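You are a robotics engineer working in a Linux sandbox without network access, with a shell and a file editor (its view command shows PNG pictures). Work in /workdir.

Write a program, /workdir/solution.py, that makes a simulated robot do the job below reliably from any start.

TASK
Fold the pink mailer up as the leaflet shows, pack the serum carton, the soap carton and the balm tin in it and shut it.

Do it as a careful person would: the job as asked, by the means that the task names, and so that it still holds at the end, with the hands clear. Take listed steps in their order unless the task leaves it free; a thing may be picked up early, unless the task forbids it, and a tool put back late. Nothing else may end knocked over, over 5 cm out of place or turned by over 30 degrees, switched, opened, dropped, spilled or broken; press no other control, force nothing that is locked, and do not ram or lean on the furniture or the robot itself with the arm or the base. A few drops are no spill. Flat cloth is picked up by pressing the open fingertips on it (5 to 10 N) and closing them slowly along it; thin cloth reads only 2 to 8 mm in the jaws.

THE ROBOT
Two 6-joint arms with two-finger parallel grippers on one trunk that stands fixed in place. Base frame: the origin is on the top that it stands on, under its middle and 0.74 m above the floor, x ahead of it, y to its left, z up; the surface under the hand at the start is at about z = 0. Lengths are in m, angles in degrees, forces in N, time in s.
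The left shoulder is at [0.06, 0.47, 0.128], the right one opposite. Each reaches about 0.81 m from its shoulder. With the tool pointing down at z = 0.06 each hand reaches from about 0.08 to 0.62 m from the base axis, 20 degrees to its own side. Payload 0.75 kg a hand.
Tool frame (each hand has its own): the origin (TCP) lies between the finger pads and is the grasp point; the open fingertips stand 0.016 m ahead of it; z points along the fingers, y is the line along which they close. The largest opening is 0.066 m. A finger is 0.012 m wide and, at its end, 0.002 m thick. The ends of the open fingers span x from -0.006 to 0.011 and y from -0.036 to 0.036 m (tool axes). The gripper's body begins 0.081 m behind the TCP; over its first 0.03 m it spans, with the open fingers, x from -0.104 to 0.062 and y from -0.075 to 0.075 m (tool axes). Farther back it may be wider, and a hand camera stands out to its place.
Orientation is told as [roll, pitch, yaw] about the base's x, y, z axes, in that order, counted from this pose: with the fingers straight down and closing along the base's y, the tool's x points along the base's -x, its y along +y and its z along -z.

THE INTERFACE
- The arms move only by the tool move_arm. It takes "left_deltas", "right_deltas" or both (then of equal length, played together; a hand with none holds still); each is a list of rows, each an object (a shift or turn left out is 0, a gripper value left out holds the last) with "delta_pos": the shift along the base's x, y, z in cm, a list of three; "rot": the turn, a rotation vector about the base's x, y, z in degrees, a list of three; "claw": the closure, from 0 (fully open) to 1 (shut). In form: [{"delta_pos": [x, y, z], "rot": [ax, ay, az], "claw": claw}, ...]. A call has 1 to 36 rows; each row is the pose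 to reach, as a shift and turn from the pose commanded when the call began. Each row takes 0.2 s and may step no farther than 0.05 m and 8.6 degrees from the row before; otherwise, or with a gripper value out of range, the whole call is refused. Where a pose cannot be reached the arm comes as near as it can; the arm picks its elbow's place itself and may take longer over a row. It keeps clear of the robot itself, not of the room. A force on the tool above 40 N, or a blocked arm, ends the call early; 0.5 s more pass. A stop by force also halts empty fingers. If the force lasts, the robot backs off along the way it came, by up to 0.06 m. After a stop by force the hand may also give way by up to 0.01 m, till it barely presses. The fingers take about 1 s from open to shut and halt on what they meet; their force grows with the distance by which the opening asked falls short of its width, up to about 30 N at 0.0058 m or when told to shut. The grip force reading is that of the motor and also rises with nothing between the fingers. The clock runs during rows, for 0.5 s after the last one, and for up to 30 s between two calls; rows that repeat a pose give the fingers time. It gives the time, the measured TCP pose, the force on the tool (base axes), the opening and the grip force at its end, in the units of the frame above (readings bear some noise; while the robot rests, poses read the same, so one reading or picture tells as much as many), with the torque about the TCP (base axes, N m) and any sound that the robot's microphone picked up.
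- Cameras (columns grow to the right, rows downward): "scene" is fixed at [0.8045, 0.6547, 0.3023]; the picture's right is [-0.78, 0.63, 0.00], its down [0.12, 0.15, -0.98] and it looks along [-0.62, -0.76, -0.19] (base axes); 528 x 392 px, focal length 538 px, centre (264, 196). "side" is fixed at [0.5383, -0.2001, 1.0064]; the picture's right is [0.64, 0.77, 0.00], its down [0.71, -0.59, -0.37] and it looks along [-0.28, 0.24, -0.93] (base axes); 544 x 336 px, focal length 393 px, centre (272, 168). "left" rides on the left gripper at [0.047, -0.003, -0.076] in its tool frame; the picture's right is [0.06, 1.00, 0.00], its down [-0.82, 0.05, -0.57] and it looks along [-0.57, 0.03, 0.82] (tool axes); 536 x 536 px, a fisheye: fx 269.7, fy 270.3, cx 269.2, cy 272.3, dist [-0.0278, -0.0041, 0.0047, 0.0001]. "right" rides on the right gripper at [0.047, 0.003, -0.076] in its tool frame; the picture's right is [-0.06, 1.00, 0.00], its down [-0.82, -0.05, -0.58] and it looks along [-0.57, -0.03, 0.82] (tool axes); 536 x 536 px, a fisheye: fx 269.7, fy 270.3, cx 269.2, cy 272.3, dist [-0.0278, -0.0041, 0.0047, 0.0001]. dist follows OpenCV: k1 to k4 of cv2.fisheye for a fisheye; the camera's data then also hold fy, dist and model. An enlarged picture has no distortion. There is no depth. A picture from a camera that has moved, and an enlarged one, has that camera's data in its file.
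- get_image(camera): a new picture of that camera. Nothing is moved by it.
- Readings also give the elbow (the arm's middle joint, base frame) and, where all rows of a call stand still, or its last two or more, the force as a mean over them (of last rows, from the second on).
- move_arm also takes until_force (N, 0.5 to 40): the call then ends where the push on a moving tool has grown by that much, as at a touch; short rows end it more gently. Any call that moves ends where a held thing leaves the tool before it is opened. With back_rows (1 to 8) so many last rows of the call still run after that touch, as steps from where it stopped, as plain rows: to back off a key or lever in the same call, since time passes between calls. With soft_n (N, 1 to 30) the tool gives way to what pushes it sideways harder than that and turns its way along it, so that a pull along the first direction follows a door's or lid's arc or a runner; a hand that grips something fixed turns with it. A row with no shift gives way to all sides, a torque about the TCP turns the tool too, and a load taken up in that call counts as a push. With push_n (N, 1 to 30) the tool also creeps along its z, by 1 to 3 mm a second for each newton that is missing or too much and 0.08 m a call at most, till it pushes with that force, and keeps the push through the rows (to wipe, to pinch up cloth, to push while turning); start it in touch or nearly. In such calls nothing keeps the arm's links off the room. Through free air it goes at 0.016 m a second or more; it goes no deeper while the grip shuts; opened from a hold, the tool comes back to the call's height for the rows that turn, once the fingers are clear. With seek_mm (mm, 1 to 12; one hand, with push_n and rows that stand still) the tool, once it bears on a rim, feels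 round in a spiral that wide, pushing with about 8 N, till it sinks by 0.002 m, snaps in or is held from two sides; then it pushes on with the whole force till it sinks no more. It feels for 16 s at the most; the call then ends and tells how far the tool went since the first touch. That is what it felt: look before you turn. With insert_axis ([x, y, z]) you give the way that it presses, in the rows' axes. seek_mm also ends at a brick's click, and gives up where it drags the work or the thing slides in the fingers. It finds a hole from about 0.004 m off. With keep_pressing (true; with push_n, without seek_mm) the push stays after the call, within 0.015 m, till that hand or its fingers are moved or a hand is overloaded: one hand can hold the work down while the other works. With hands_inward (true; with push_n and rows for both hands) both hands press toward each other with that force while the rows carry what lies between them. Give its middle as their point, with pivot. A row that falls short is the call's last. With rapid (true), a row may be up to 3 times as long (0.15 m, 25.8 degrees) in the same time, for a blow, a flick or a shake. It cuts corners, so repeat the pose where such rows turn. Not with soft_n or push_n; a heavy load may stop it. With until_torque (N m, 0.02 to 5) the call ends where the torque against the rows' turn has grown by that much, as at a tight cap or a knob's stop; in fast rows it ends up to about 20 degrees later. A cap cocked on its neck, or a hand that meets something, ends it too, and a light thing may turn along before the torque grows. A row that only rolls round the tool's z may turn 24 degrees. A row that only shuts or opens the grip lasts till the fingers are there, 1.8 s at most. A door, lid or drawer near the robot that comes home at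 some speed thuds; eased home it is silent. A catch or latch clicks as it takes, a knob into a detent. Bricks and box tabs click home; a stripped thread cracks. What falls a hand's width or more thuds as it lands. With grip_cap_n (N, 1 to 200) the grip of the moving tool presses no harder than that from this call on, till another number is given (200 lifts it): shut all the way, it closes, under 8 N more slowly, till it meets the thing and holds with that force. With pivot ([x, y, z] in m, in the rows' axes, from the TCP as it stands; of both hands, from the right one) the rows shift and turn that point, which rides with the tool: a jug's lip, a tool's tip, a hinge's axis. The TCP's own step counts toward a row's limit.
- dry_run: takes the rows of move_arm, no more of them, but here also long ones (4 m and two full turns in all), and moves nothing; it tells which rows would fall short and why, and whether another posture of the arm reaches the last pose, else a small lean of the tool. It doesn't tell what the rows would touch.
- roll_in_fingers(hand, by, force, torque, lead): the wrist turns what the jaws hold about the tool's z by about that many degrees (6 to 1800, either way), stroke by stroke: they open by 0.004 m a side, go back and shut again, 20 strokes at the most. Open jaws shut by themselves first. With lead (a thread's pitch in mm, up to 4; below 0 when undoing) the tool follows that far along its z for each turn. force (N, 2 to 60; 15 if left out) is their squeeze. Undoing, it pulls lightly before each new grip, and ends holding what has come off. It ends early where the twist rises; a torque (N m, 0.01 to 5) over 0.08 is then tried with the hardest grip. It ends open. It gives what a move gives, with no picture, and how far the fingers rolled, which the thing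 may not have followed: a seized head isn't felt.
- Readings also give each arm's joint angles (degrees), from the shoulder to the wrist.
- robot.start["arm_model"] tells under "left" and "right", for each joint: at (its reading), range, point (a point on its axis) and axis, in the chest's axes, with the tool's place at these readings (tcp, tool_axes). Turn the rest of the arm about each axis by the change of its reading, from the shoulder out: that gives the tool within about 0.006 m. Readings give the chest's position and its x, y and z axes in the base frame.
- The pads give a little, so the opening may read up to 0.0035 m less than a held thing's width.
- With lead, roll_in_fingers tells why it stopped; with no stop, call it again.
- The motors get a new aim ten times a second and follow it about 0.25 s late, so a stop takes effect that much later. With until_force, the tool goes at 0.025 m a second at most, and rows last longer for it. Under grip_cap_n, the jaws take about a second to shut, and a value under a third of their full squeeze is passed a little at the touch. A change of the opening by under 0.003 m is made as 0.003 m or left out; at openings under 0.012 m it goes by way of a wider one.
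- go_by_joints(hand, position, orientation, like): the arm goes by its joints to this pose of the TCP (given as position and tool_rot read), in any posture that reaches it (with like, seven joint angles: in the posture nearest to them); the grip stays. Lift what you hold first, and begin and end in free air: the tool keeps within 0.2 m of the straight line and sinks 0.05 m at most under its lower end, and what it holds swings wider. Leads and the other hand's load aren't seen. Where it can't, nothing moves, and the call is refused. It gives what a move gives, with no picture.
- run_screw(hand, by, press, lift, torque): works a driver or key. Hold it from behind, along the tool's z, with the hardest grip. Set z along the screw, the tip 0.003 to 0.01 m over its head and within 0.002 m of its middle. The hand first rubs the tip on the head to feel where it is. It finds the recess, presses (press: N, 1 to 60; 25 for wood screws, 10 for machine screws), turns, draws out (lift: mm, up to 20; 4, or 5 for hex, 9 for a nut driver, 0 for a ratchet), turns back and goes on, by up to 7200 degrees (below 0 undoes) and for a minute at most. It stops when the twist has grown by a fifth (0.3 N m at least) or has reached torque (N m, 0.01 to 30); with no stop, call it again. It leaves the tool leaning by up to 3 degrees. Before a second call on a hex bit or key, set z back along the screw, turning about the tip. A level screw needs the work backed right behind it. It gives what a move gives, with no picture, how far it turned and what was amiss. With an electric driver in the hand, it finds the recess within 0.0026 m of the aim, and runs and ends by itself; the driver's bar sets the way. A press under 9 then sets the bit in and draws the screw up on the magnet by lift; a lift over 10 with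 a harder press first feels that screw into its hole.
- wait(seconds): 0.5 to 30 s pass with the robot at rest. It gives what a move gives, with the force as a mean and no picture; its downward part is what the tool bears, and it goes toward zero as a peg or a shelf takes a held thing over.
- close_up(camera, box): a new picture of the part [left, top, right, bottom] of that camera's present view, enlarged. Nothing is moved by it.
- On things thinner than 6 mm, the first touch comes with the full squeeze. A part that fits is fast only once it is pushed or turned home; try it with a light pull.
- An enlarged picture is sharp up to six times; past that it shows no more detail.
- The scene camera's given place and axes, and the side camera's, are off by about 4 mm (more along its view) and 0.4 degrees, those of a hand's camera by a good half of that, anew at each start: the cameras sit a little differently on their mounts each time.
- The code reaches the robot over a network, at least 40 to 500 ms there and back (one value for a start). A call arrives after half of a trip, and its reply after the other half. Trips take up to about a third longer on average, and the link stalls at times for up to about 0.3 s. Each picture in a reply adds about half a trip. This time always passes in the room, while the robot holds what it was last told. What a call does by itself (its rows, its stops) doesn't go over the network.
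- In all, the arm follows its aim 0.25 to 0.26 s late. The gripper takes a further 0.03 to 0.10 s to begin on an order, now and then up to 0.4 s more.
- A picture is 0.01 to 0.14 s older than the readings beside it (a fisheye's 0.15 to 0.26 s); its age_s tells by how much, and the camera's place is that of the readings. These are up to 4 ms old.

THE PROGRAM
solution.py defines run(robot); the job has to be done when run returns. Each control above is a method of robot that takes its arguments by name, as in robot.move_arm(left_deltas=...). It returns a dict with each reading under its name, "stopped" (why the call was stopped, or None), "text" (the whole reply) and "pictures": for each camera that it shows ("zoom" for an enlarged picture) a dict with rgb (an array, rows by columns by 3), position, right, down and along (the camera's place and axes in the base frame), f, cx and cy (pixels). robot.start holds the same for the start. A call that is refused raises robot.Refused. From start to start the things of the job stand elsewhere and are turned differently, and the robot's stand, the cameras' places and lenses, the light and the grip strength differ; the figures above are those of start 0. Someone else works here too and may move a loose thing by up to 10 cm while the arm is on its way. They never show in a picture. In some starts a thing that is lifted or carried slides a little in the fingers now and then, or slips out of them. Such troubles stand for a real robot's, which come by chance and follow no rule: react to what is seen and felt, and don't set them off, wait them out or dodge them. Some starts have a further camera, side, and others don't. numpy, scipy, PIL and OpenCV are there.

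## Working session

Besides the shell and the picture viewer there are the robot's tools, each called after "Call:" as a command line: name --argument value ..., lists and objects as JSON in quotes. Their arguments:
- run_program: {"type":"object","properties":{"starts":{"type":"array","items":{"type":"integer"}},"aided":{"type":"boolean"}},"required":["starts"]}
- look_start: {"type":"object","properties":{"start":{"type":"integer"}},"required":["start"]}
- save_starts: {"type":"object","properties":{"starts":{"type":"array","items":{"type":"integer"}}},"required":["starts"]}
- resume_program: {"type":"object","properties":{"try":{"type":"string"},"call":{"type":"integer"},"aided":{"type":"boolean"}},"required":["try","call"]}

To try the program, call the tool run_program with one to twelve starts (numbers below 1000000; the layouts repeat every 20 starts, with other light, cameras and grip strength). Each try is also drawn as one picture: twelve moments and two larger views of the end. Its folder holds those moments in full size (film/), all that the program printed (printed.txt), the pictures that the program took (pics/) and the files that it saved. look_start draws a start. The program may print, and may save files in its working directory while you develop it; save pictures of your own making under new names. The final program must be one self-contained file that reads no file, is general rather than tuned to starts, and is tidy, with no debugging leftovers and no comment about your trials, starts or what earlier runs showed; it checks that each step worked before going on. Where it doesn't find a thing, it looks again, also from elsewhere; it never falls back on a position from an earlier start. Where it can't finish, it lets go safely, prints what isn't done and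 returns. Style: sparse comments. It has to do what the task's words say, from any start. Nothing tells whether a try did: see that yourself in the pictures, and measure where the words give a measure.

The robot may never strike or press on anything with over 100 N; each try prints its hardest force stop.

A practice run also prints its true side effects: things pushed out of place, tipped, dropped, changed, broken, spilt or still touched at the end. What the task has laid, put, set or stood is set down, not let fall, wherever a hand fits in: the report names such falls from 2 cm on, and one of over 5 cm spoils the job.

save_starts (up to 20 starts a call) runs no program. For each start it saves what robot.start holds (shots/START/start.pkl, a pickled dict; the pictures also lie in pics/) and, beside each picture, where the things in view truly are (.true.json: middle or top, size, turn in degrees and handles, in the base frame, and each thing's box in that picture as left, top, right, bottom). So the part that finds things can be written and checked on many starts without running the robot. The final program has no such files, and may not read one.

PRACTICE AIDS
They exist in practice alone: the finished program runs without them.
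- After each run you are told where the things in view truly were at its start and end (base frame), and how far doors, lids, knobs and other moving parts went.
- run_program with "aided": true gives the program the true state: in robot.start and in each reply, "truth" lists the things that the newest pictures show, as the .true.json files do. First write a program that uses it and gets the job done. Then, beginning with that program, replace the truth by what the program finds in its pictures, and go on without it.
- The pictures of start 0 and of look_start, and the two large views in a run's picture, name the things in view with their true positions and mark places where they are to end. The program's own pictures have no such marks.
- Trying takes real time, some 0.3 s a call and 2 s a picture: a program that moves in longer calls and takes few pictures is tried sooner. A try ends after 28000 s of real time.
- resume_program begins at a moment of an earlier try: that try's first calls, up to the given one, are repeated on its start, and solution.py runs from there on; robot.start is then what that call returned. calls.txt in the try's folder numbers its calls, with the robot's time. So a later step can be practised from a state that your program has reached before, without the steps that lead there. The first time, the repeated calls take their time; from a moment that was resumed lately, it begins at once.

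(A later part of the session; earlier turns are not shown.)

```bash
cd /workdir; cat dev/job.py
```

```text
# ---------------------------------------------------------------- handling

FOLD_PLACE, PACK_PLACE = vec(279, -128, 4), vec(236, -14, 0)
BOX = {'front': 90, 'back': 90, **{(name, s): 90 for name in ('front ear', 'back ear', 'outer', 'top', 'inner') for s in (1, -1)}}


def other(h): return HANDS[h == 'left']
def along(z, x): return np.c_[x, np.cross(z, x), z]
def inward(h, lean, spin=90): return ori(-90 * SIDE[h], lean, spin * SIDE[h])


def by_lower_tip(point, axes, width=OPEN, push=np.zeros(3)):
    """The pose that brings the lower of the two fingertips to this point."""
    return Pose(point + axes[:, 1] * np.sign(axes[2, 1]) * width / 2, axes, width, push)


def on_panel(pose, panel, **angles):
    """Carries a pose on the flat blank along with a panel of the erected box."""
    return pose.within(*frames({**BOX, **angles})[panel])


class Hands:
    """Moves given in the mailer's frame."""

    def __init__(self, rig, place):
        self.rig, self.place, self.angles, self.effort = rig, place, {}, 1.

    def world(self, paths): return {h: [to.within(*placed(self.place)) for to in path] for h, path in paths.items()}

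    def local(self, pose):
        p, R = placed(self.place)
        return pose.within(-R.T @ p, R.T)

    def aim(self, h): return self.local(self.rig.arms[h].aim)
    def pose(self, h): return self.local(self.rig.pose(h))
    def go(self, step=25., turn=6., hold=0, lead=.9, **paths): self.rig.go(step, turn, hold, lead, **self.world(paths))
    def travel(self, hold=0, **paths): self.rig.travel(hold=hold, **self.world(paths))

    def rise(self, h, z):
        now = self.aim(h)
        if now.at[2] < z - 1:
            self.go(**{h: [now.moved(4 * UP), now.moved(max(z - now.at[2], 4) * UP)]})

    def against(self, h, path, share=.7, **options):
        """Takes this hand along the path while the other, which holds the mailer, bears against its push."""
        holder = self.aim(other(h))
        bearing = [holder.but(push=holder.push * UP - share * to.push * [1, 1, 0]) for to in path]
        self.go(**options, **{h: path, other(h): bearing})

    def land(self, h, to, start=70):
        """Comes down on what lies at this pose, and learns the fingertips' height from the touch."""
        self.travel(**{h: [to.moved(start * UP)]})
        self.go(step=15, **{h: [to.moved(14 * UP), to.moved(7 * UP)]})
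        self.rig.settle(h, tries=2)
        self.go(step=2.5, **{h: [to.moved(-UP), to.moved(-UP).but(push=-3 * UP)]})
        arm = self.rig.arms[h]
        arm.low = np.clip(arm.low + self.pose(h).at[2] - to.at[2], -6, 6)

    def pin(self, h, to, force, start):
        """Holds the mailer down with the fingertips."""
        self.land(h, to.moved((CARD + 5 * abs(to.axes[2, 0]) + 2 * abs(to.axes[2, 1])) * UP), start)
        arm = self.rig.arms[h]
        arm.aim, arm.way, arm.trim = self.rig.pose(h).but(width=to.width), np.zeros(6), np.zeros(6)
        self.go(**{h: [self.aim(h).but(push=-force * UP)]})

    def drag(self, hands, to):
        """Slides the mailer, which these hands hold, to another place; it arrives as they ease off."""
        grips, paths = {h: self.aim(h) for h in hands}, {}
        for h, grip in grips.items():
            way = [grip.within(*placed(self.place + t * (to - self.place))) for t in (0, .02, .3, .6, .9, 1)]
            paths[h] = [b.but(push=grip.push + share * (1 - grip.push[2]) * unit(b.at - a.at + 1e-9))
                        for a, b, share in zip(way, way[1:], (.2, .35, .35, .35, .25))]
        self.rig.go(12, 3, **paths)
        self.place = to
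        self.go(hold=1, **{h: [grip.but(push=share * grip.push) for share in (.6, .3, 0)] for h, grip in grips.items()})

    def lift(self, h, hinge, out, length, force, *angles):
        """Raises a flat panel by the friction of one fingertip on its edge, till the crease takes a set."""
        force *= self.effort
        axes, gap = ori(atan(-out[1], -out[0]), 8, -90 if out[1] < 0 else 90), 42
        def at(a, r, force=0., width=gap):
            way = out * cos(a) + UP * sin(a)
            return by_lower_tip(hinge + r * way, axes, width, -force * way)
        beside = at(0, length + 3, width=gap + 12)
        self.land(h, beside, 80)
        for angle in angles:
            last = angle == angles[-1]
            self.go(step=1.4, **{h: [beside.moved(3 * UP), beside.moved(.2 * UP)]})
            self.go(hold=2, **{h: [self.aim(h).but(width=gap)]})
            self.against(h, [self.aim(h).but(push=-f * out - UP) for f in (force / 3, force * 2 / 3, force)])
            self.against(h, [at(a, length - 3, force) for a in np.r_[2:angle + 1:4]], lead=0, hold=0 if last else 12)
            self.against(h, [at(angle, length), at(angle - 4, length + 14)], step=6)
            if not last:
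                self.go(step=8, **{h: [beside.moved(8 * out + 14 * UP), beside.moved(3 * UP)]})
                self.rig.settle(h, tries=2)

    def fold(self, h, hinge, out, length, axes, width, angle, force, wait=0):
        """Gets a fingertip under a raised panel and pushes it over."""
        def at(a, r, force=0.):
            normal = UP * cos(a) - out * sin(a)
            return by_lower_tip(hinge + r * (out * cos(a) + UP * sin(a)) + 1.5 * (UP - normal), axes, width, force * normal)
        self.travel(**{h: [at(45, length + 45)]})
        self.go(step=15, **{h: [at(8, length + 18)]})
        self.against(h, [at(a, length - 13, force * np.clip(a / 25 - 1, 0, 1)) for a in np.linspace(10, angle, 19)], step=8, hold=3)
        if wait:
            self.rig.call('wait', seconds=wait)
        self.against(h, [at(a, length - 13) for a in np.linspace(angle, 75, 8)] + [at(70, length + 20)], step=10)

    # The ears

    def sweep_front_ear(self, h):
        """Pushes the ear round its upright hinge, low down, so that the wall stays where it is."""
        s = SIDE[h]
        def at(a, force=0.):
            way, normal = vec(-sin(a), s * cos(a), 0), vec(-cos(a), -s * sin(a), 0)
            axes = ori(-s * np.interp(a, [40, 120], [135, 90]), 38, 90 * s)
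            return Pose(vec(60, 94.5 * s, 16) + 44 * way - 4 * normal, axes, 0, force * normal)
        self.travel(**{h: [at(-80).moved(70 * UP)]})
        self.go(step=12, **{h: [at(a, 2 * (a > -30)) for a in np.r_[-80:131:10]]})
        self.go(step=15, **{h: [at(a) for a in (110, 85, 60, 40)] + [at(40).moved(65 * UP)]})

    def crease_front_ear(self, h):
        """Brings the ear on round with one finger and pinches it against the wall."""
        s = SIDE[h]
        axes, hinge = inward(h, 10 if s < 0 else 18, 0), vec(60, 94.5 * s, 40)
        def at(a): return Pose(hinge + 40 * vec(-sin(a), s * cos(a), 0) + [OPEN / 2, 0, 0], axes)
        self.travel(**{h: [at(25).moved(45 * UP)]})
        self.go(step=12, **{h: [at(a) for a in np.r_[25:131:15]]})
        self.go(step=5, hold=8, **{h: [Pose(hinge + [-2, -35 * s, 0], axes, 0)]})
        self.go(step=5, **{h: [at(135)]})
        self.go(step=12, **{h: [at(a) for a in (115, 95, 75)]})

    def on_back_ear(self, angle, width=0, press=0):
        up, out = vec(-cos(angle), 0, sin(angle)), vec(sin(angle), 0, cos(angle))
        axes = ori(180, np.interp(angle, [0, 20, 70, 93], [-64, -38, 6, 27]), 180)
        return Pose(vec(-59, -94.5, 1.5) + 9 * up + 44 * out, axes, width, -press * UP)

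    def raise_back_wall(self, angle):
        """Swings the wall up by its ear, gripped so near the hinge that pressing down holds the mailer in place."""
        grip = self.on_back_ear(angle, 24)
        self.travel(right=[grip.moved(80 * UP), grip.moved(45 * UP)])
        self.go(step=12, right=[grip])
        self.rig.settle('right')
        self.go(hold=4, right=[grip.but(width=0)])
        self.go(step=4, turn=4, hold=2,
                right=[self.on_back_ear(a, 0, np.interp(a, [70, 93], [12, 14])) for a in np.linspace(angle, 93, 16)])
        # The ears now stand on the floor and the wall leans in, where it would jam the side wall.
        height = self.pose('right').at[2] + 3.3
        for _ in range(6):
            short = height - self.pose('right').at[2]
            if short > .6:
                self.go(hold=1, right=[self.aim('right').moved(.8 * short * UP).but(push=self.aim('right').push)])

    def leave_back_ear(self):
        self.go(hold=2, right=[self.aim('right').but(push=0 * UP), self.aim('right').but(width=22, push=0 * UP)])
        self.go(right=[self.aim('right').moved(vec(15, 0, 75))])

    # The side walls

    def on_side(self, h, finger, outer, top, inner, r, lean, width, force):
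        """The inward (finger = 1) or outward (-1) fingertip on the inner wall, r from its crease."""
        s = SIDE[h]
        def way(a): return vec(0, s * cos(a), sin(a))
        total = outer + top + inner
        tip = vec(8, 98 * s, 1.5) + 61.5 * way(outer) + 6 * way(outer + top) + r * way(total) + 1.5 * way(total - 90)
        return Pose(tip - finger * way(180 - lean) * width / 2, inward(h, lean), width, force * way(total + 90))

    def along_side(self, h, finger, *stages, hold=0):
        stages, path = vec(*stages), []
        for a, b in zip(stages, stages[1:]):
            n = int(max(abs(b - a)[:3].max() / 7, abs(b - a)[3] / 8, abs(b - a)[6] / 4, 1))
            path += [self.on_side(h, finger, *(a + t * (b - a))) for t in np.linspace(0, 1, n + 1)[1:]]
        self.against(h, path, .8, step=12, hold=hold)

    def raise_side(self, h):
        """Gets a finger under the lifted inner wall and pushes it up until the outer wall stands."""
        start = 0, 0, 9, 66, 35, 40, 0
        self.travel(**{h: [self.on_side(h, -1, *start).moved(60 * UP)]})
        self.go(step=15, **{h: [self.on_side(h, -1, *start)]})
        self.along_side(h, -1, start, (0, 0, 11, 42, 35, 40, 0), (0, 10, 25, 42, 35, 40, 2.5), (90, 10, 25, 42, 35, 40, 2.5))
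        self.along_side(h, -1, (90, 10, 25, 42, 35, 40, 0), (25, 5, 20, 42, 35, OPEN, 0))

    def crease_top(self, h):
        """Pushes so near the wall's two creases that the outer one has to give."""
        def at(outer, top, inner, force, lean=35): return outer, top, inner, 7.5, lean, OPEN, force
        self.go(step=10, **{h: [self.on_side(h, -1, *at(25, 5, 20, 0))]})
        self.rig.settle(h, tries=2)
        self.along_side(h, -1, at(25, 5, 20, 0), at(90, 5, 20, 3))
        self.along_side(h, -1, at(90, 5, 20, 3), at(90, 10, 25, 13), at(90, 50, 25, 14))
        self.along_side(h, -1, at(90, 50, 25, 14), at(90, 100, 25, 16, 20), hold=12)
        self.along_side(h, -1, at(90, 100, 25, 16, 20), at(88, 60, 20, 2), at(32, 48, 15, 0))
        self.go(**{h: [self.aim(h).moved(vec(0, 25 * SIDE[h], 45)), self.aim(h).moved(vec(0, 60 * SIDE[h], 70))]})

    def astride(self, h, width, z, down=0., v=95):
        return Pose(vec(8, SIDE[h] * v, z), inward(h, 0), width, -down * UP)

    def roll_side(self, h):
        """One finger stands the outer wall up, the other rolls the inner wall down over the ears."""
        s = SIDE[h]
        def at(a, r=48, lean=48, width=50, force=3.):
            normal = vec(0, -s * sin(a), cos(a))
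            tip = vec(8, s * (98 + r * cos(a)), 1.5 + r * sin(a)) - 1.5 * normal
            return by_lower_tip(tip, inward(h, lean), width, force * normal)
        def squeezing(width, z, down): return self.astride(h, width, z, down, 99.5 - max(width, 9) / 2)
        near = at(42, force=0).moved(vec(0, 55 * s, 0))
        self.travel(**{h: [near.moved(90 * UP), near]})
        self.go(step=10, **{h: [at(42, force=1)]})
        self.go(step=8, **{h: [at(a) for a in range(48, 91, 6)]})
        self.go(step=6, **{h: [at(90, 38, 35, 58, 2)]})
        self.along_side(h, 1, (90, 72, 20, 40, 35, 58, 3), (90, 92, 25, 40, 14, 48, 4), (90, 95, 40, 40, 0, 38, 4))
        self.go(step=4, hold=2, **{h: [squeezing(38, 15, 3)]})
        self.go(hold=3, **{h: [squeezing(w, 13, 5) for w in (34, 30, 26, 22, 18, 14, 10, 5, 0)]})

    def leave_side(self, h):
        """Bears down while the pinch eases, so that the slipping fingers draw the tabs into their slots."""
        self.go(**{h: [self.astride(h, 0, 13, down) for down in (10, 15)]})
        for force in (15, 10, 6):
            self.rig.limit_grip(h, force)
        self.go(hold=1, **{h: [self.astride(h, 16, 13, 8), self.astride(h, 24, 13)]})
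        self.rig.limit_grip(h)
        self.go(**{h: [self.astride(h, 24, 85)]})

    def seat_side(self, s):
        """Presses on the inner edge of the wall's top, which drives the tabs home."""
        def at(z, force=0.): return Pose(vec(14, 91 * s, z), Ry(12) @ inward('right', 8 * s, 180), 0, -force * UP)
        self.travel(right=[at(125), at(90)])
        self.go(step=5, right=[at(72)])
        self.rig.settle('right')
        self.go(step=3, hold=2, right=[at(65, f) for f in (0, 5, 10, 15, 20)])
        self.go(right=[at(66), at(90)])

    def take_side(self, h):
        self.travel(**{h: [self.astride(h, 26, 85)]})
        self.go(step=12, **{h: [self.astride(h, 26, 30)]})
        self.rig.settle(h)
        self.go(hold=4, **{h: [self.astride(h, 0, 30)]})
        self.go(**{h: [self.astride(h, 0, 30, 6)]})

    def let_side_go(self, h):
        self.go(hold=3, **{h: [self.aim(h).but(push=0 * UP), self.aim(h).but(width=24, push=0 * UP)]})
        self.rise(h, 90)

    # The lid

    def on_tuck(self, h, angle, width=0, down=0., back=0.):
        s = SIDE[h]
        axes = along(vec(cos(35), -s * sin(35), 0), vec(sin(35), s * cos(35), 0))
        return on_panel(Pose(vec(-250, 10 * s, 1.5) - back * axes[:, 2], axes, width), 'tuck', tuck=angle).but(push=-down * UP)

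    def take_tuck(self, h, angle):
        self.travel(**{h: [self.on_tuck(h, angle, 40, back=130), self.on_tuck(h, angle, 40, back=70)]})
        self.go(step=15, **{h: [self.on_tuck(h, angle, 40)]})
        self.rig.settle(h)
        self.go(hold=5, **{h: [self.on_tuck(h, angle)]})

    def crease_tuck(self, h):
        self.go(hold=2, **{h: [self.on_tuck(h, a, 0, 8) for a in range(0, 106, 5)]})
        self.go(**{h: [self.on_tuck(h, a, 0, 8) for a in range(100, 54, -5)]})

    def leave_tuck(self, h, angle):
        self.go(hold=2, **{h: [self.on_tuck(h, angle), self.on_tuck(h, angle, 24)]})
        self.go(**{h: [self.on_tuck(h, angle, 24, back=110)]})

    def on_wing(self, h, angle, force=0.):
        s, width = SIDE[h], 12 + 40 * max(sin(angle), 0)
        at = vec(40 * sin(angle) - 59.5 - width / 2, s * (89 + 40 * cos(angle)), 119)
        return Pose(at, ori(-87 * s, 68), width, force * vec(max(cos(angle), 0), -s * sin(angle), 0))

    def pinch_wing(self, h):
        """Brings the wing round with one finger and pinches it against the lid."""
        start = self.on_wing(h, -45)
        self.travel(**{h: [start.moved(vec(30, 95 * SIDE[h], 50)), start.moved(vec(0, 45 * SIDE[h], 5)), start]})
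        self.rig.settle(h, tries=2)
        self.against(h, [self.on_wing(h, a, np.interp(a, [-10, 15], [0, 2.5])) for a in range(-41, 156, 7)], step=8)
        self.against(h, [self.on_wing(h, 180).moved(vec(8, 0, 0)).but(width=0)], hold=5)

    def leave_wing(self, h):
        path = [self.on_wing(h, a) for a in range(165, 74, -10)]
        self.go(step=8, **{h: path + [path[-1].moved(vec(0, 60 * SIDE[h], 25))]})

    def shut_lid(self):
        """One finger bends the tuck under and the other brings the lid down, with the left hand behind the box."""
        def spot(panel, u, tuck, lid, force, off=0.):
            return on_panel(Pose(vec(u, 15, -off), DOWN, 0, force * UP), panel, tuck=tuck, lid=lid)

        def held(tip, finger, slope, width, push):
            return Pose(tip - finger * width / 2 * vec(cos(slope), 0, -sin(slope)), Ry(slope) @ ori(90, 15), width, push)

        def bending(tuck, off=0.):
            front = spot('tuck', -263, tuck, 0, np.interp(tuck, [55, 105], [0, 5]), off)
            return held(front.at, 1, np.interp(tuck, [60, 107], [-5, -22]), np.interp(tuck, [60, 107], [46, 35]), front.push)

        def corner(lid):
            front = spot('tuck', -263, 107, lid, 5)
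            rear = spot('lid', np.interp(lid, [0, 50], [-216, -203]), 107, lid, min(lid / 10, 3))
            way = front.at - rear.at
            return held(front.at, 1, atan(-way[2], way[0]), np.linalg.norm(way), front.push + rear.push)

        def pressing(lid, slope, width, force, off=0.):
            rear = spot('lid', -203, 90, lid, force, off)
            return held(rear.at, -1, slope, width, rear.push)

        def both(path, hold=0):
            self.go(step=6, hold=hold, right=path, left=[stop.but(push=vec(max(.2 * to.push[2] - to.push[0], 0), 0, 0)) for to in path])

        stop = Pose(vec(-63, 32, 45), ori(-47 - np.clip(self.place[2], -8, 8), 72), 0)
        self.travel(left=[stop.moved(vec(-30, 160, 80)), stop.moved(vec(-20, 40, 15)), stop.moved(vec(-6, 0, 0))],
                    right=[bending(40, 25).moved(vec(0, -150, 40)), bending(40, 25), bending(40, 4)])
        self.rig.settle(*HANDS)
        both([bending(t) for t in range(44, 108, 7)])
        both([corner(a) for a in range(2, 69, 3)])
        both([pressing(68, 24, 48, 4), pressing(69, 20, OPEN, 4)], 1)
        both([pressing(a, np.interp(a, [70, 85], [18, 0]), OPEN, 5) for a in range(71, 91, 2)] + [pressing(90, 0, OPEN, 9)], 10)
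        both([pressing(90, 0, OPEN, 0), pressing(90, 0, OPEN, 0, 20)])
        self.go(left=[stop.moved(vec(-20, 40, 10)), stop.moved(vec(-45, 140, 60))])
```

```bash
cd /workdir; cat dev/items.py; cat dev/rig.py; ./tr "'075_start89',385,470,full=True" | cut -c1-220
```

```text
# ---------------------------------------------------------------- the things to pack

BOARD = 9.


class Item(NamedTuple):
    name: str
    size: np.ndarray
    ink: callable   # how much a tint is that of its print
    spot: tuple     # its place in the box
    lean: float     # the hand leans away from the lid and tilts away from the side wall
    tilt: float
    off: float      # where it is gripped along its length

    @property
    def round(self): return self.size[0] == self.size[1]

    @property
    def grip(self): return Pose(vec(self.off, 0, 9), ori(180, self.lean, 180), min(self.size[1] + 26, OPEN))

    def skin(self):
        """Points on its print (0), on its label (1) and just outside its print (2), each with the way it shows."""
        a, b, high = self.size / [2, 2, 1]
        if self.round:
            rows = [(r * cos(t), r * sin(t), high, *UP, kind) for t in range(0, 360, 15)
                    for r, kind in ((10, 1), (16.7, 1), (18.7, 0), (20.6, 0), (22.6, 2))]
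        else:
            rows = []
            for s in (1, -1):
                for x, kind in ((.25 * a, 1), (.68 * a - 1, 1), (.68 * a + 1, 0), (a - 1, 0)):
                    rows += [(s * x, y, high, *UP, kind) for y in np.linspace(-1, 1, 4) * (b - 1 - 2 * kind)]
                    rows += [(s * x, t * b, z, 0, t, 0, kind) for t in (1, -1) for z in (1 + 2 * kind, high - 4)]
                for z, out in ((0, 1), (high, -1)):
                    rows += [(s * x, t * (b + 1), z, 0, t * out, 0, 2) for t in (1, -1) for x in (.76 * a, .92 * a)]
                    rows += [(s * (a + 1), y, z, s * out, 0, 0, 2) for y in (-b / 2, b / 2)]
                rows += [(s * a, y, z, s, 0, 0, 0) for y in (1 - b, b - 1) for z in (1, high - 4)]
        rows = vec(*rows)
        return rows[:, :3], rows[:, 3:6], rows[:, 6]


ITEMS = (Item('balm tin', vec(48, 48, 22), lambda red, blue: np.minimum(.05 - blue - 2 * red, 3 * red - .18) / .3, (22, -5), 0, 0, 0),
         Item('soap carton', vec(68, 44, 22), lambda red, blue: np.min([blue - .6 * red + .07, 2 * red, blue - .02], 0) / .25, (-19, 45), 19, 7, 0),
         Item('serum carton', vec(96, 29, 29), lambda red, blue: (-red - .04 - np.maximum(blue, 0)) / .17, (-2, -53), 15, -7, -8))


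class Finder:
    """Rates poses of an item by how well its print and white label fall on those colours in a view."""

    def __init__(self, item, view):
        red, blue = view['tint']
        self.item, self.view, self.skin = item, view, item.skin()
        self.ink = item.ink(red, blue).clip(0, 1) * (view['light'] > .16)
        self.white = (1.4 - np.hypot(red, blue) / .22).clip(0, 1) * (view['light'] / .5).clip(.3, 1)

    def rate(self, P, R):
        points, normals, kinds = self.skin
        points, normals = P[:, None] + points @ R.swapaxes(1, 2), normals @ R.swapaxes(1, 2)
        sight, at = self.view['position'] - points, project(self.view, points)
        weight = ((normals * sight).sum(-1) / np.linalg.norm(sight, axis=-1)).clip(1e-6, .4)
        ink, white, spill = (np.average(sample(image, at[:, kinds == k], 0), 1, weight[:, kinds == k])
                             for k, image in enumerate((self.ink, self.white, self.ink)))
        return np.sqrt(ink * white) * (1 - .3 * spill)

    def climb(self, p, R, free):
        """Improves a pose by the free ones of its own shifts x, y, z and turns about them; gives its rating first."""
        moves = np.stack(np.meshgrid(*[(0, 1, -1) if f else (0,) for f in free]), -1).reshape(-1, 6)
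        for step in (4, 4, 2, 2, 2, 2, 1, 1, 1, 1, .5, .5, .5, .25, .25):
            P, turns = p + step * moves[:, :3] @ R.T, R @ Rotation.from_rotvec(step * moves[:, 3:], degrees=True).as_matrix()
            rating = self.rate(P, turns)
            p, R = P[rating.argmax()], turns[rating.argmax()]
        return rating.max(), p, R

    def search(self):
        """Its place and axes where it lies within the left hand's part of the table, or None."""
        length, _, high = self.item.size
        arm = 0 if self.item.round else .42 * length
        free = 1, 1, 0, 0, 0, arm
        x, y = np.meshgrid(np.arange(100, 480, 2.), np.arange(-180, 460, 2.))
        top = sample(self.ink, project(self.view, np.stack([x, y, 0 * x + BOARD + high], -1)), 0)
        blobs, found = ndi.label(cv2.dilate(top, np.ones((3, 3))) > .4)[0], [(0, None, None)]
        shifts = np.stack(np.meshgrid(*[np.arange(-8, 9, 4) if arm else np.arange(-20, 21, 2)] * 2, 0), -1).reshape(-1, 3)
        turns = np.repeat([Rz(a) for a in range(0, 360 if arm else 1, 6)], len(shifts), 0)
        for k in 1 + np.argsort(-np.bincount(blobs.ravel())[1:])[:5]:
            P = vec(x[blobs == k].mean(), y[blobs == k].mean(), BOARD) + arm * turns[:, :, 0] + np.resize(shifts, (len(turns), 3))
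            i = self.rate(P, turns).argmax()
            found.append(self.climb(P[i], turns[i], free))
        rating, p, R = max(found, key=lambda pose: pose[0])
        if rating > .45 and not self.on_board(p):
            rating, p, R = self.climb(vec(*p[:2], CARD / 2), R, free)
        self.rating = rating  # dev
        return (p, R) if rating > .55 else None

    def on_board(self, p):
        ring = project(self.view, p + (self.item.size[0] / 2 + 8) * vec(*[Rz(a)[0] for a in range(0, 360, 5)]))
        red, blue = (sample(tint, ring, 0) for tint in self.view['tint'])
        return ((red > .12) & (blue < -.15)).mean() > .2
class Arm:
    def __init__(self, name):
        self.name = name
        self.offset = np.zeros(6)   # true joint angles less their readings
        self.mount = np.zeros(6)    # the hand camera's shift and turn on its mount
        self.way = np.zeros(6)      # which way each joint last moved, -1 to 1
        self.trim = np.zeros(6)
        self.low = 0.               # how much lower than reckoned its fingertips are
        self.sent = self.aim = None
        self.lost = False           # after a stop, the commanded pose is known only roughly


class Rig:
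    """Moves both fingertip points to true poses, making up for joint offsets, sag and friction."""

    def __init__(self, robot):
        self.robot, self.reply = robot, robot.start
        self.arms = {h: Arm(h) for h in HANDS}
        self.carrying, self.heard = False, 0
        self.scene_fix = np.zeros(6)    # how the scene camera sits on its mount
        for h in HANDS:
            self.resync(h)

    def call(self, name, **args):
        try:
            reply = getattr(self.robot, name)(**args)
        except self.robot.Refused as refusal:
            self.give_up(str(refusal))
        if 'left_position' in reply:
            self.reply = reply
        self.heard += reply['text'].count('click')
        return reply

    def read(self, h):
        return 1000 * vec(*self.reply[h + '_position']), rpy(self.reply[h + '_tool_rot'])

    def joints(self, h): return ik(h, *self.read(h))
    def width(self, h): return 1000 * self.reply[h + '_grip_width']
    def force(self, h): return vec(*self.reply[h + '_wrist_force'])

    def pose(self, h):
        p, R = fk(h, self.joints(h) + self.arms[h].offset)
        return Pose(p + R @ TIP - self.arms[h].low * UP, R, self.width(h))

    def wanted(self, h, to): return ik(h, *to.moved(self.arms[h].low * UP).tool) - self.arms[h].offset

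    def halted(self, h, width):
        """After a stop, the commanded pose is the measured one raised by most of the arm's sag."""
        q = self.joints(h)
        return Pose(*fk(h, q - .8 * droop(h, q)[0]), width)

    def resync(self, h):
        arm = self.arms[h]
        width = arm.aim.width if arm.aim else OPEN
        arm.sent, arm.aim, arm.trim = self.halted(h, width), self.pose(h).but(width=width), np.zeros(6)

    def give_up(self, why):
        for h, arm in self.arms.items():
            self.resync(h)
            arm.lost = True
        raise Stuck(why)

    def jump(self, h, to):
        """Goes through free air by the joints, which also makes the commanded pose known."""
        arm = self.arms[h]
        at, turn = fk(h, self.wanted(h, to))
        angles = Rotation.from_matrix(turn @ DOWN).as_euler('xyz', degrees=True)
        self.call('go_by_joints', hand=h, position=(at / 1000).tolist(), orientation=angles.tolist())
        arm.sent, arm.aim = Pose(at, turn, arm.aim.width), Pose(to.at, to.axes, arm.aim.width)
        arm.trim, arm.lost = np.zeros(6), False

    def send(self, rows, **options):
        """Plays the commanded poses; goes on where card merely slipped from between the fingers."""
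        while rows:
            rows = divided(rows, {h: self.arms[h].sent for h in rows}, 48, 8.4)
            deltas, done = {}, min(36, *map(len, rows.values()))
            for h, poses in rows.items():
                p0, R0 = self.arms[h].sent[:2]
                deltas[h + '_deltas'] = [{'delta_pos': ((to.at - p0) / 10).tolist(), 'rot': vr(to.axes @ R0.T).tolist(),
                                          'claw': float(np.clip(1 - to.width / OPEN, 0, 1))} for to in poses[:done]]
                self.arms[h].sent = poses[done - 1]
            reply = self.call('move_arm', **deltas, **options)
            if reply['stopped'] or re.search('measured one|out of reach', reply['text']):
                slipped = re.search(r'row (\d+) .*left the tool', reply['stopped'] or '')
                if self.carrying or not slipped:
                    self.give_up(reply['stopped'] or 'a hand fell short of its aim')
                count, done = max(map(len, rows.values())), max(min(int(slipped[1]), done) - 1, 0)
                for h, arm in self.arms.items():
                    rows.setdefault(h, [arm.sent] * count)
                    arm.sent, arm.lost = self.halted(h, rows[h][done].width), True
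            rows = {h: poses[done:] for h, poses in rows.items() if poses[done:]}

    def go(self, step=25., turn=6., hold=0, lead=.9, **paths):
        """The hands pass the poses of their paths together; lead is the share of the joints' friction made up for."""
        rows, steps = {}, divided(paths, {h: self.arms[h].aim for h in paths}, step, turn)
        for h, poses in {h: [reachable(h, to) for to in poses] for h, poses in steps.items()}.items():
            arm, last, rows[h] = self.arms[h], self.joints(h), []
            still = all(np.allclose(to.at, arm.aim.at) and np.allclose(to.axes, arm.aim.axes) for to in poses)
            for to in poses:
                q = self.wanted(h, to)
                if not still:
                    arm.way, last = np.clip(arm.way + (q - last) / .12, -1, 1), q
                rows[h].append(self.command(h, to, lead))
            rows[h] += rows[h][-1:] * hold
            arm.aim = poses[-1]
        self.send(rows)

    def command(self, h, to, lead=.9):
        arm, q = self.arms[h], self.wanted(h, to)
        sag, band = droop(h, q, to.push)
        return Pose(*fk(h, q - sag + arm.way * band * lead + arm.trim), to.width)

    def travel(self, step=35., hold=0, **paths):
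        """Like go, but the hands turn the way round that their joints allow."""
        for h in paths:
            if self.arms[h].lost:
                self.jump(h, reachable(h, self.pose(h).moved(10 * UP)))
        fine, now = {h: [] for h in paths}, {h: self.arms[h].aim for h in paths}
        for i in range(max(map(len, paths.values()))):
            to = {h: path[min(i, len(path) - 1)] for h, path in paths.items()}
            ends = {h: [ik(h, *pose.tool) for pose in (now[h], to[h])] for h in paths}
            n = max(max(np.linalg.norm(to[h].at - now[h].at) / step, abs(b - a).max() / 7) for h, (a, b) in ends.items())
            for h, (a, b) in ends.items():
                for t in np.linspace(0, 1, int(n) + 2)[1:]:
                    pose = now[h].toward(to[h], t)
                    fine[h].append(pose.but(axes=fk(h, a + t * (b - a))[1]) if abs(a - b)[[3, 5]].max() > 60 else pose)
            now = to
        for h in paths:
            self.arms[h].trim = np.zeros(6)
        self.go(step=45, turn=8, hold=hold, **fine)

    def limit_grip(self, h, force=200): self.send({h: [self.arms[h].sent] * 2}, grip_cap_n=force)
    def miss(self, h): return self.pose(h).at - self.arms[h].aim.at

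    def settle(self, *hands, tolerance=.8, tries=3):
        """Works the last few millimetres off in free air."""
        for _ in range(tries):
            rows = {}
            for h in hands:
                arm = self.arms[h]
                if np.linalg.norm(self.miss(h)) > tolerance:
                    error = self.wanted(h, arm.aim) - self.joints(h)
                    error[abs(error) < [.04, .04, .05, .15, .1, .5]] = 0
                    onward = error * arm.way > .8 * abs(error)
                    arm.trim = np.clip(arm.trim + error * np.where(onward, 1, .4), -1, 1)
                    arm.way = np.where(error != 0, np.sign(error), arm.way)
                    rows[h] = [self.command(h, arm.aim)]
            if rows:
                self.send(rows)

    def camera(self, picture, name):
        """The picture with its camera's calibrated place in mm, and how far off that may still be."""
        axes = Rotation.from_matrix(np.c_[picture['right'], picture['down'], picture['along']]).as_matrix()
        view = dict(picture, name=name, position=1000 * picture['position'], axes=axes, doubt=np.repeat([.7, .15], 3))
        if name not in HANDS:
            return dict(shifted(view, self.scene_fix), doubt=np.repeat([1, .12], 3))
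        p, R = self.read(name)
        view['joints'] = self.joints(name)
        view['seat'] = R.T @ (view['position'] - p), R.T @ axes
        view['position'], view['axes'] = seated(view, self.arms[name].offset, self.arms[name].mount)
        return view

    def look(self, name):
        return develop(self.camera(self.call('get_image', camera=name)['pictures'][name], name))

    def zoom(self, centre, half):
        """The scene camera's enlarged picture of what lies this far round a point."""
        view = self.camera(self.robot.start['pictures']['scene'], 'scene')
        size = vec(*view['rgb'].shape[1::-1])
        reach = size * np.clip(half * view['f'] / ((centre - view['position']) @ view['axes'][:, 2]) / size[1], 1 / 12, 1 / 2)
        middle = np.clip(project(view, centre), reach, size - reach)
        reply = self.call('close_up', camera='scene', box=[*map(float, middle - reach), *map(float, middle + reach)])
        return develop(self.camera(reply['pictures']['zoom'], 'scene'))


def seated(view, offset, mount):
    p, R = fk(view['name'], view['joints'] + offset)
    return p + R @ (view['seat'][0] + mount[:3]), R @ rv(mount[3:]) @ view['seat'][1]
385 pack/see:1219 |L [25 165 160] d[-0.1 0. -0.1] F[1 -3 1] P[0 0 0] w64.0 |R [67 -279 195] d[2.3 1.3 5.1] F[1 -1 0] P[0 0 0] w65.5 M[0.2 3.2 -0.2]
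387    see [235.8 -16.9  -0.2] 
388 pack/find:1402 |L [30 233 150] d[0.5 0.2 -0. ] F[1 -2 0] P[0 0 0] w64.0 |R [67 -281 195] d[2.3 1.3 5.1] F[0 0 1] P[0 0 0] w65.5
390 pack/reach_for:1426 |L [-42 239 56] d[0.6 0.4 -0.2] F[1 0 0] P[0 0 0] w55.1 |R [67 -281 195] d[2.3 1.3 5.2] F[0 0 0] P[0 0 0] w65.5
392 pack:1456 |L [-41 238 43] d[-0.4 -0.5 -1. ] F[1 -1 1] P[0 0 0] w55.1 |R [67 -281 195] d[2.3 1.3 5.2] F[0 1 0] P[0 0 0] w65.5
393 pack/settle:285 |L [-40 240 43] d[0.4 0.8 -0.5] F[0 0 -2] P[0 0 0] w55.1 |R [67 -281 195] d[2.3 1.3 5.2] F[0 -1 1] P[0 0 0] w65.5
394 pack/settle:285 |L [-40 239 45] d[0.7 -0.1 0.6] F[-1 0 -1] P[0 0 0] w55.1 |R [67 -281 195] d[2.3 1.3 5.2] F[-1 -1 0] P[0 0 0] w65.5
395 pack/settle:285 |L [-41 239 44] d[-0.5 0.4 0.1] F[1 -1 1] P[0 0 0] w55.1 |R [67 -281 195] d[2.3 1.3 5.2] F[0 1 -1] P[0 0 0] w65.5
396 pack:1458 |L [-41 241 19] d[-0.5 1.9 0.6] F[0 0 1] P[0 0 0] w55.1 |R [67 -281 195] d[2.3 1.3 5.2] F[0 0 0] P[0 0 0] w65.5
397 pack:1459 |L [-42 240 17] d[-1.1 1.1 -0.6] F[1 0 3] P[0 0 0] w27.8 |R [67 -281 195] d[2.3 1.3 5.2] F[0 0 0] P[0 0 0] w65.5
398 pack:1464 |L [-40 238 98] d[0.8 -1. -0.2] F[1 0 -2] P[0 0 0] w27.8 |R [67 -281 195] d[2.3 1.3 5.2] F[1 1 0] P[0 0 0] w65.5
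399 pack:1466 |L [21 125 105] d[21.2 166.5 6.3] F[0 2 0] P[0 0 0] w0.0 |R [66 -281 195] d[2.2 1.3 5.2] F[0 0 0] P[0 0 0] w65.5 STOP stopped in row 16 (left hand): the held thing left the tool;
400 let_go/limit_grip:268 |L [21 124 105] d[0.1 -0.1 0. ] F[0 1 0] P[0 0 0] w0.0 |R [66 -281 195] d[0. 0. 0.] F[-1 1 -1] P[0 0 0] w65.5
401 let_go:1541 |L [22 123 106] d[0.3 -1.6 0.9] F[-1 1 0] P[0 0 0] w16.1 |R [66 -281 195] d[0. -0. 0.1] F[0 0 1] P[0 0 0] w65.5
402 let_go:1542 |L [40 125 173] d[0.5 -0.8 0.8] F[-1 3 -1] P[0 0 0] w16.1 |R [66 -281 195] d[0. -0. 0.1] F[0 0 0] P[0 0 0] w65.5
403 let_go/limit_grip:268 |L [40 125 173] d[0.6 -0.8 0.9] F[-1 2 0] P[0 0 0] w16.1 |R [66 -281 195] d[0. -0. 0.1] F[0 0 0] P[0 0 0] w65.5
404 see/jump:204 |L [40 125 174] d[0.8 -0.8 1. ] F[-1 2 -2] P[0 0 0] w16.1 |R [63 -283 198] d[-3.5 -1.9 3.3] F[-1 0 -1] P[0 0 0] w65.5
405 see:1219 |L [40 125 174] d[1. -0.9 1.1] F[-1 2 -1] P[0 0 0] w16.1 |R [24 -164 161] d[-0.6 0.9 1.1] F[0 -1 1] P[0 0 0] w65.5
407    see [235.8 -16.9  -0.1] 
408 pack/find/jump:204 |L [39 128 176] d[-0.5 1.7 3.8] F[-2 3 -1] P[0 0 0] w16.1 |R [24 -164 161] d[-0.6 0.9 0.8] F[0 0 0] P[0 0 0] w65.5
409 pack/find:1402 |L [30 233 148] d[0.1 0.7 -1.6] F[2 -1 0] P[0 0 0] w66.0 |R [24 -164 160] d[-1. 1.6 -0. ] F[0 1 1] P[0 0 0] w65.5
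411 pack/find:1402 |L [95 147 151] d[0.8 -0.1 1.4] F[0 3 -1] P[0 0 0] w66.0 |R [24 -164 159] d[-1.2 1.5 -0.5] F[1 0 1] P[0 0 0] w65.5
413 pack/reach_for:1426 |L [31 120 64] d[0.9 -2.9 15.4] F[-1 5 20] P[0 0 0] w54.3 |R [23 -164 159] d[-1.6 1.7 -0.9] F[1 0 1] P[0 0 0] w65.5 frea+=91
414 pack/reach_for/settle:285 |L [31 119 64] d[0.9 -3.3 15. ] F[-2 10 36] P[0 0 0] w53.6 |R [23 -164 159] d[-1.6 1.6 -1. ] F[1 0 1] P[0 0 0] w65.5 baea+=91
416 pack:1456 |L [31 119 64] d[1.3 -2.2 27.7] F[0 0 1] P[0 0 0] w55.4 |R [23 -165 159] d[-2.2 0.7 -1.4] F[-1 0 0] P[0 0 0] w65.5 M[2.3 -4. 0.1] STOP stopped in row 2 (left hand): the force on the tool passed i
417 let_go/limit_grip:268 |L [31 120 64] d[0.1 1.2 0.2] F[-1 1 1] P[0 0 0] w55.4 |R [23 -164 159] d[0. 0.1 0.2] F[0 0 0] P[0 0 0] w65.5 M[2.8 -2.9 0.8]
418 let_go:1541 |L [31 120 63] d[-0.4 0.5 -1.2] F[-1 0 1] P[0 0 0] w66.0 |R [23 -164 159] d[0.1 0.2 0.3] F[-1 0 -1] P[0 0 0] w65.5 M[2.8 -2.9 0.8]
419 let_go:1542 |L [49 123 140] d[0.1 -0.7 0.4] F[0 1 -1] P[0 0 0] w66.0 |R [23 -164 159] d[0.2 0.3 0.4] F[-1 0 1] P[0 0 0] w65.5 M[2.7 -2.9 0.8]
420 let_go/limit_grip:268 |L [49 123 141] d[0.1 -0.7 0.9] F[1 0 -1] P[0 0 0] w66.0 |R [23 -164 159] d[0.2 0.3 0.4] F[0 0 0] P[0 0 0] w65.5 M[2.7 -2.9 0.8]
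422    see [238.5 -20.2   0.8] 
423 pack/find/jump:204 |L [47 128 144] d[-1.9 2.2 4.3] F[-3 2 -1] P[0 0 0] w66.0 |R [18 -162 159] d[0.3 0.4 0.5] F[0 0 0] P[0 0 0] w65.5
424 pack/find:1402 |L [31 234 148] d[0.3 -0.8 -1.7] F[1 -2 1] P[0 0 0] w66.0 |R [18 -161 159] d[0.4 0.7 0.5] F[-1 0 0] P[0 0 0] w65.5
426 pack/find:1402 |L [95 149 151] d[0.7 -0.1 1. ] F[-1 2 -1] P[0 0 0] w66.0 |R [18 -161 159] d[0.5 0.7 0.6] F[-1 -1 0] P[0 0 0] w65.5
428 pack/reach_for:1426 |L [32 122 64] d[1.7 -1.9 15.5] F[-2 5 21] P[0 0 0] w54.9 |R [18 -161 159] d[0.5 0.8 0.6] F[0 1 0] P[0 0 0] w65.5
429 pack/reach_for/settle:285 |L [33 120 63] d[2.3 -3.9 14.8] F[-3 8 29] P[0 0 0] w54.6 |R [18 -161 159] d[0.5 0.8 0.6] F[-1 -1 0] P[0 0 0] w65.5 M[1.7 -3.4 -0.4]
431 pack:1456 |L [33 118 64] d[3.3 -5.2 27.2] F[0 0 4] P[0 0 0] w56.2 |R [18 -161 159] d[0.6 0.8 0.7] F[1 0 0] P[0 0 0] w65.5 M[2.7 -5.9 -0.3] STOP stopped in row 2 (left hand): the force on the tool passed i
432 let_go/limit_grip:268 |L [33 118 64] d[-0.2 -0.3 0.2] F[0 0 1] P[0 0 0] w53.3 |R [18 -161 159] d[0. 0. 0.] F[0 -1 0] P[0 0 0] w65.5 M[3.5 -5.3 0.4]
433 let_go:1541 |L [33 119 64] d[-0.1 1.3 -0.1] F[1 1 3] P[0 0 0] w65.8 |R [18 -161 159] d[0. 0.1 0. ] F[-1 0 0] P[0 0 0] w65.5 M[2.7 -9.7 -0.4]
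434 let_go:1542 |L [49 123 140] d[-1.4 -0.6 -0.2] F[0 0 -1] P[0 0 0] w66.0 |R [18 -161 159] d[0. 0.1 0. ] F[1 1 0] P[0 0 0] w65.5 M[2.7 -9.7 -0.4]
435 let_go/limit_grip:268 |L [49 123 140] d[-1.2 -0.6 0.2] F[1 0 -1] P[0 0 0] w66.0 |R [18 -161 159] d[0. 0.1 0. ] F[-1 0 -1] P[0 0 0] w65.5 M[2.7 -9.7 -0.4]
437    see [240.8 -29.9   0.6] 
438 pack/find/jump:204 |L [45 136 143] d[-2.7 2.3 2.6] F[-2 2 -1] P[0 0 0] w66.0 |R [17 -151 159] d[0.1 0.1 0. ] F[0 -1 0] P[0 0 0] w65.5
439 pack/find:1402 |L [28 244 150] d[0.2 -0.3 0.3] F[2 -1 1] P[0 0 0] w66.0 |R [17 -151 159] d[0.1 0.1 0. ] F[0 0 -1] P[0 0 0] w65.5
441 pack/find:1402 |L [92 157 151] d[0.4 -1.2 1. ] F[-1 3 -1] P[0 0 0] w66.0 |R [17 -151 159] d[0.1 0.1 0. ] F[-1 -1 0] P[0 0 0] w65.5
443 pack/reach_for:1426 |L [26 140 51] d[-0.9 -0.4 2.4] F[-1 0 1] P[0 0 0] w55.1 |R [17 -151 159] d[0.1 0.2 0. ] F[-1 0 0] P[0 0 0] w65.5
444 pack/reach_for/settle:285 |L [26 139 48] d[-0.3 -0.8 -0.7] F[0 -1 1] P[0 0 0] w55.1 |R [17 -151 159] d[0.1 0.2 0. ] F[0 0 0] P[0 0 0] w65.5
446 pack:1456 |L [30 133 40] d[2.7 -1.1 3.4] F[-2 3 4] P[0 0 0] w54.6 |R [17 -151 159] d[0.1 0.2 0. ] F[1 1 1] P[0 0 0] w65.5 M[-0.3 -3.5 -1.2]
447 pack/settle:285 |L [29 133 34] d[1.5 -0.5 -2.1] F[1 1 1] P[0 0 0] w54.9 |R [17 -151 159] d[0.1 0.2 0. ] F[0 -1 1] P[0 0 0] w65.5 M[-1.3 -6.4 -1.8]
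448 pack/settle:285 |L [25 134 32] d[-2. 0.6 -4.5] F[2 -3 -2] P[0 0 0] w55.1 |R [17 -151 159] d[0.1 0.2 0. ] F[-1 0 1] P[0 0 0] w65.5 M[-1.6 -6.7 -1.5]
449 pack/settle:285 |L [26 132 36] d[-1.2 -1.3 -0.4] F[1 -1 -2] P[0 0 0] w55.1 |R [17 -151 159] d[0.1 0.2 0. ] F[0 0 0] P[0 0 0] w65.5 M[-1.6 -6.7 -1.5]
450 pack:1458 |L [26 135 11] d[-1.2 1.2 0.6] F[0 0 2] P[0 0 0] w54.9 |R [17 -151 159] d[0.1 0.2 0. ] F[1 -1 0] P[0 0 0] w65.5 M[-3.2 -13.4 -2.9] in+=88 to+=91
451 pack:1459 |L [26 135 10] d[-1.5 1.4 -0.5] F[0 0 3] P[0 0 0] w27.8 |R [17 -151 159] d[0.2 0.2 0. ] F[-1 0 0] P[0 0 0] w65.5 M[-3.2 -13.4 -2.9]
452 pack:1464 |L [27 134 88] d[-0.5 -0. -2.2] F[1 0 -2] P[0 0 0] w27.8 |R [17 -151 159] d[0.2 0.2 0. ] F[1 0 1] P[0 0 0] w65.5 M[-3.2 -13.4 -2.9]
453 pack:1466 |L [-2 -41 99] d[-1.8 0.5 0.5] F[-2 5 -2] P[0 0 0] w27.8 |R [17 -151 159] d[0.2 0.2 -0.1] F[-1 0 -1] P[0 0 0] w65.5 M[-3.5 -13.4 -2.7]
455    see [236.9 -43.2  -1.9] 
456    see [236.9 -43.2  -1.9] 
458 let_go/release/put_back/rise:899 |L [3 -27 104] d[-1.8 0.1 1.2] F[-2 5 -2] P[0 0 0] w27.8 |R [26 -135 159] d[0.2 0.2 -0.1] F[0 0 0] P[0 0 0] w65.5
459 let_go/release/put_back:1446 |L [24 150 99] d[-0.2 0.2 -1.1] F[2 -2 0] P[0 0 0] w27.8 |R [26 -135 159] d[0.2 0.2 -0.1] F[0 0 0] P[0 0 0] w65.5
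460 let_go/release/put_back:1447 |L [25 151 11] d[1.4 1.2 0.7] F[0 0 1] P[0 0 0] w27.8 |R [26 -135 159] d[0.2 0.2 -0.1] F[0 0 0] P[0 0 0] w65.5
461 let_go/release/put_back:1448 |L [24 152 9] d[0. 1.6 -1.6] F[-1 1 1] P[0 0 0] w54.9 |R [26 -135 159] d[0.2 0.2 -0.1] F[2 0 0] P[0 0 0] w65.5
462 let_go/release/put_back/rise:899 |L [24 150 100] d[0.6 0.4 -0.5] F[0 1 -1] P[0 0 0] w54.9 |R [26 -135 159] d[0.2 0.2 -0.1] F[-1 0 0] P[0 0 0] w65.5
463 let_go/limit_grip:268 |L [24 151 100] d[0.5 0.5 0. ] F[1 0 -2] P[0 0 0] w54.9 |R [26 -135 159] d[0.2 0.2 -0.1] F[1 1 0] P[0 0 0] w65.5
464 let_go:1541 |L [24 150 101] d[0. -0.3 0.9] F[0 0 -1] P[0 0 0] w65.8 |R [26 -135 159] d[0.2 0.2 -0.1] F[0 0 -1] P[0 0 0] w65.5
465 let_go:1542 |L [41 154 167] d[-0.6 0.2 -0.9] F[-2 0 -1] P[0 0 0] w65.8 |R [26 -135 159] d[0.2 0.2 -0.1] F[1 0 0] P[0 0 0] w65.5
466 let_go/limit_grip:268 |L [42 154 167] d[-0.4 0.2 -0.7] F[-1 0 -1] P[0 0 0] w65.8 |R [26 -135 159] d[0.2 0.2 -0.1] F[0 0 0] P[0 0 0] w65.5
468    see [237.2 -44.2  -2.1] 
469 pack/find:1402 |L [20 259 150] d[0.2 -0.5 0. ] F[1 -2 0] P[0 0 0] w65.8 |R [27 -136 159] d[0.2 0.2 -0.1] F[0 0 0] P[0 0 0] w65.5
```

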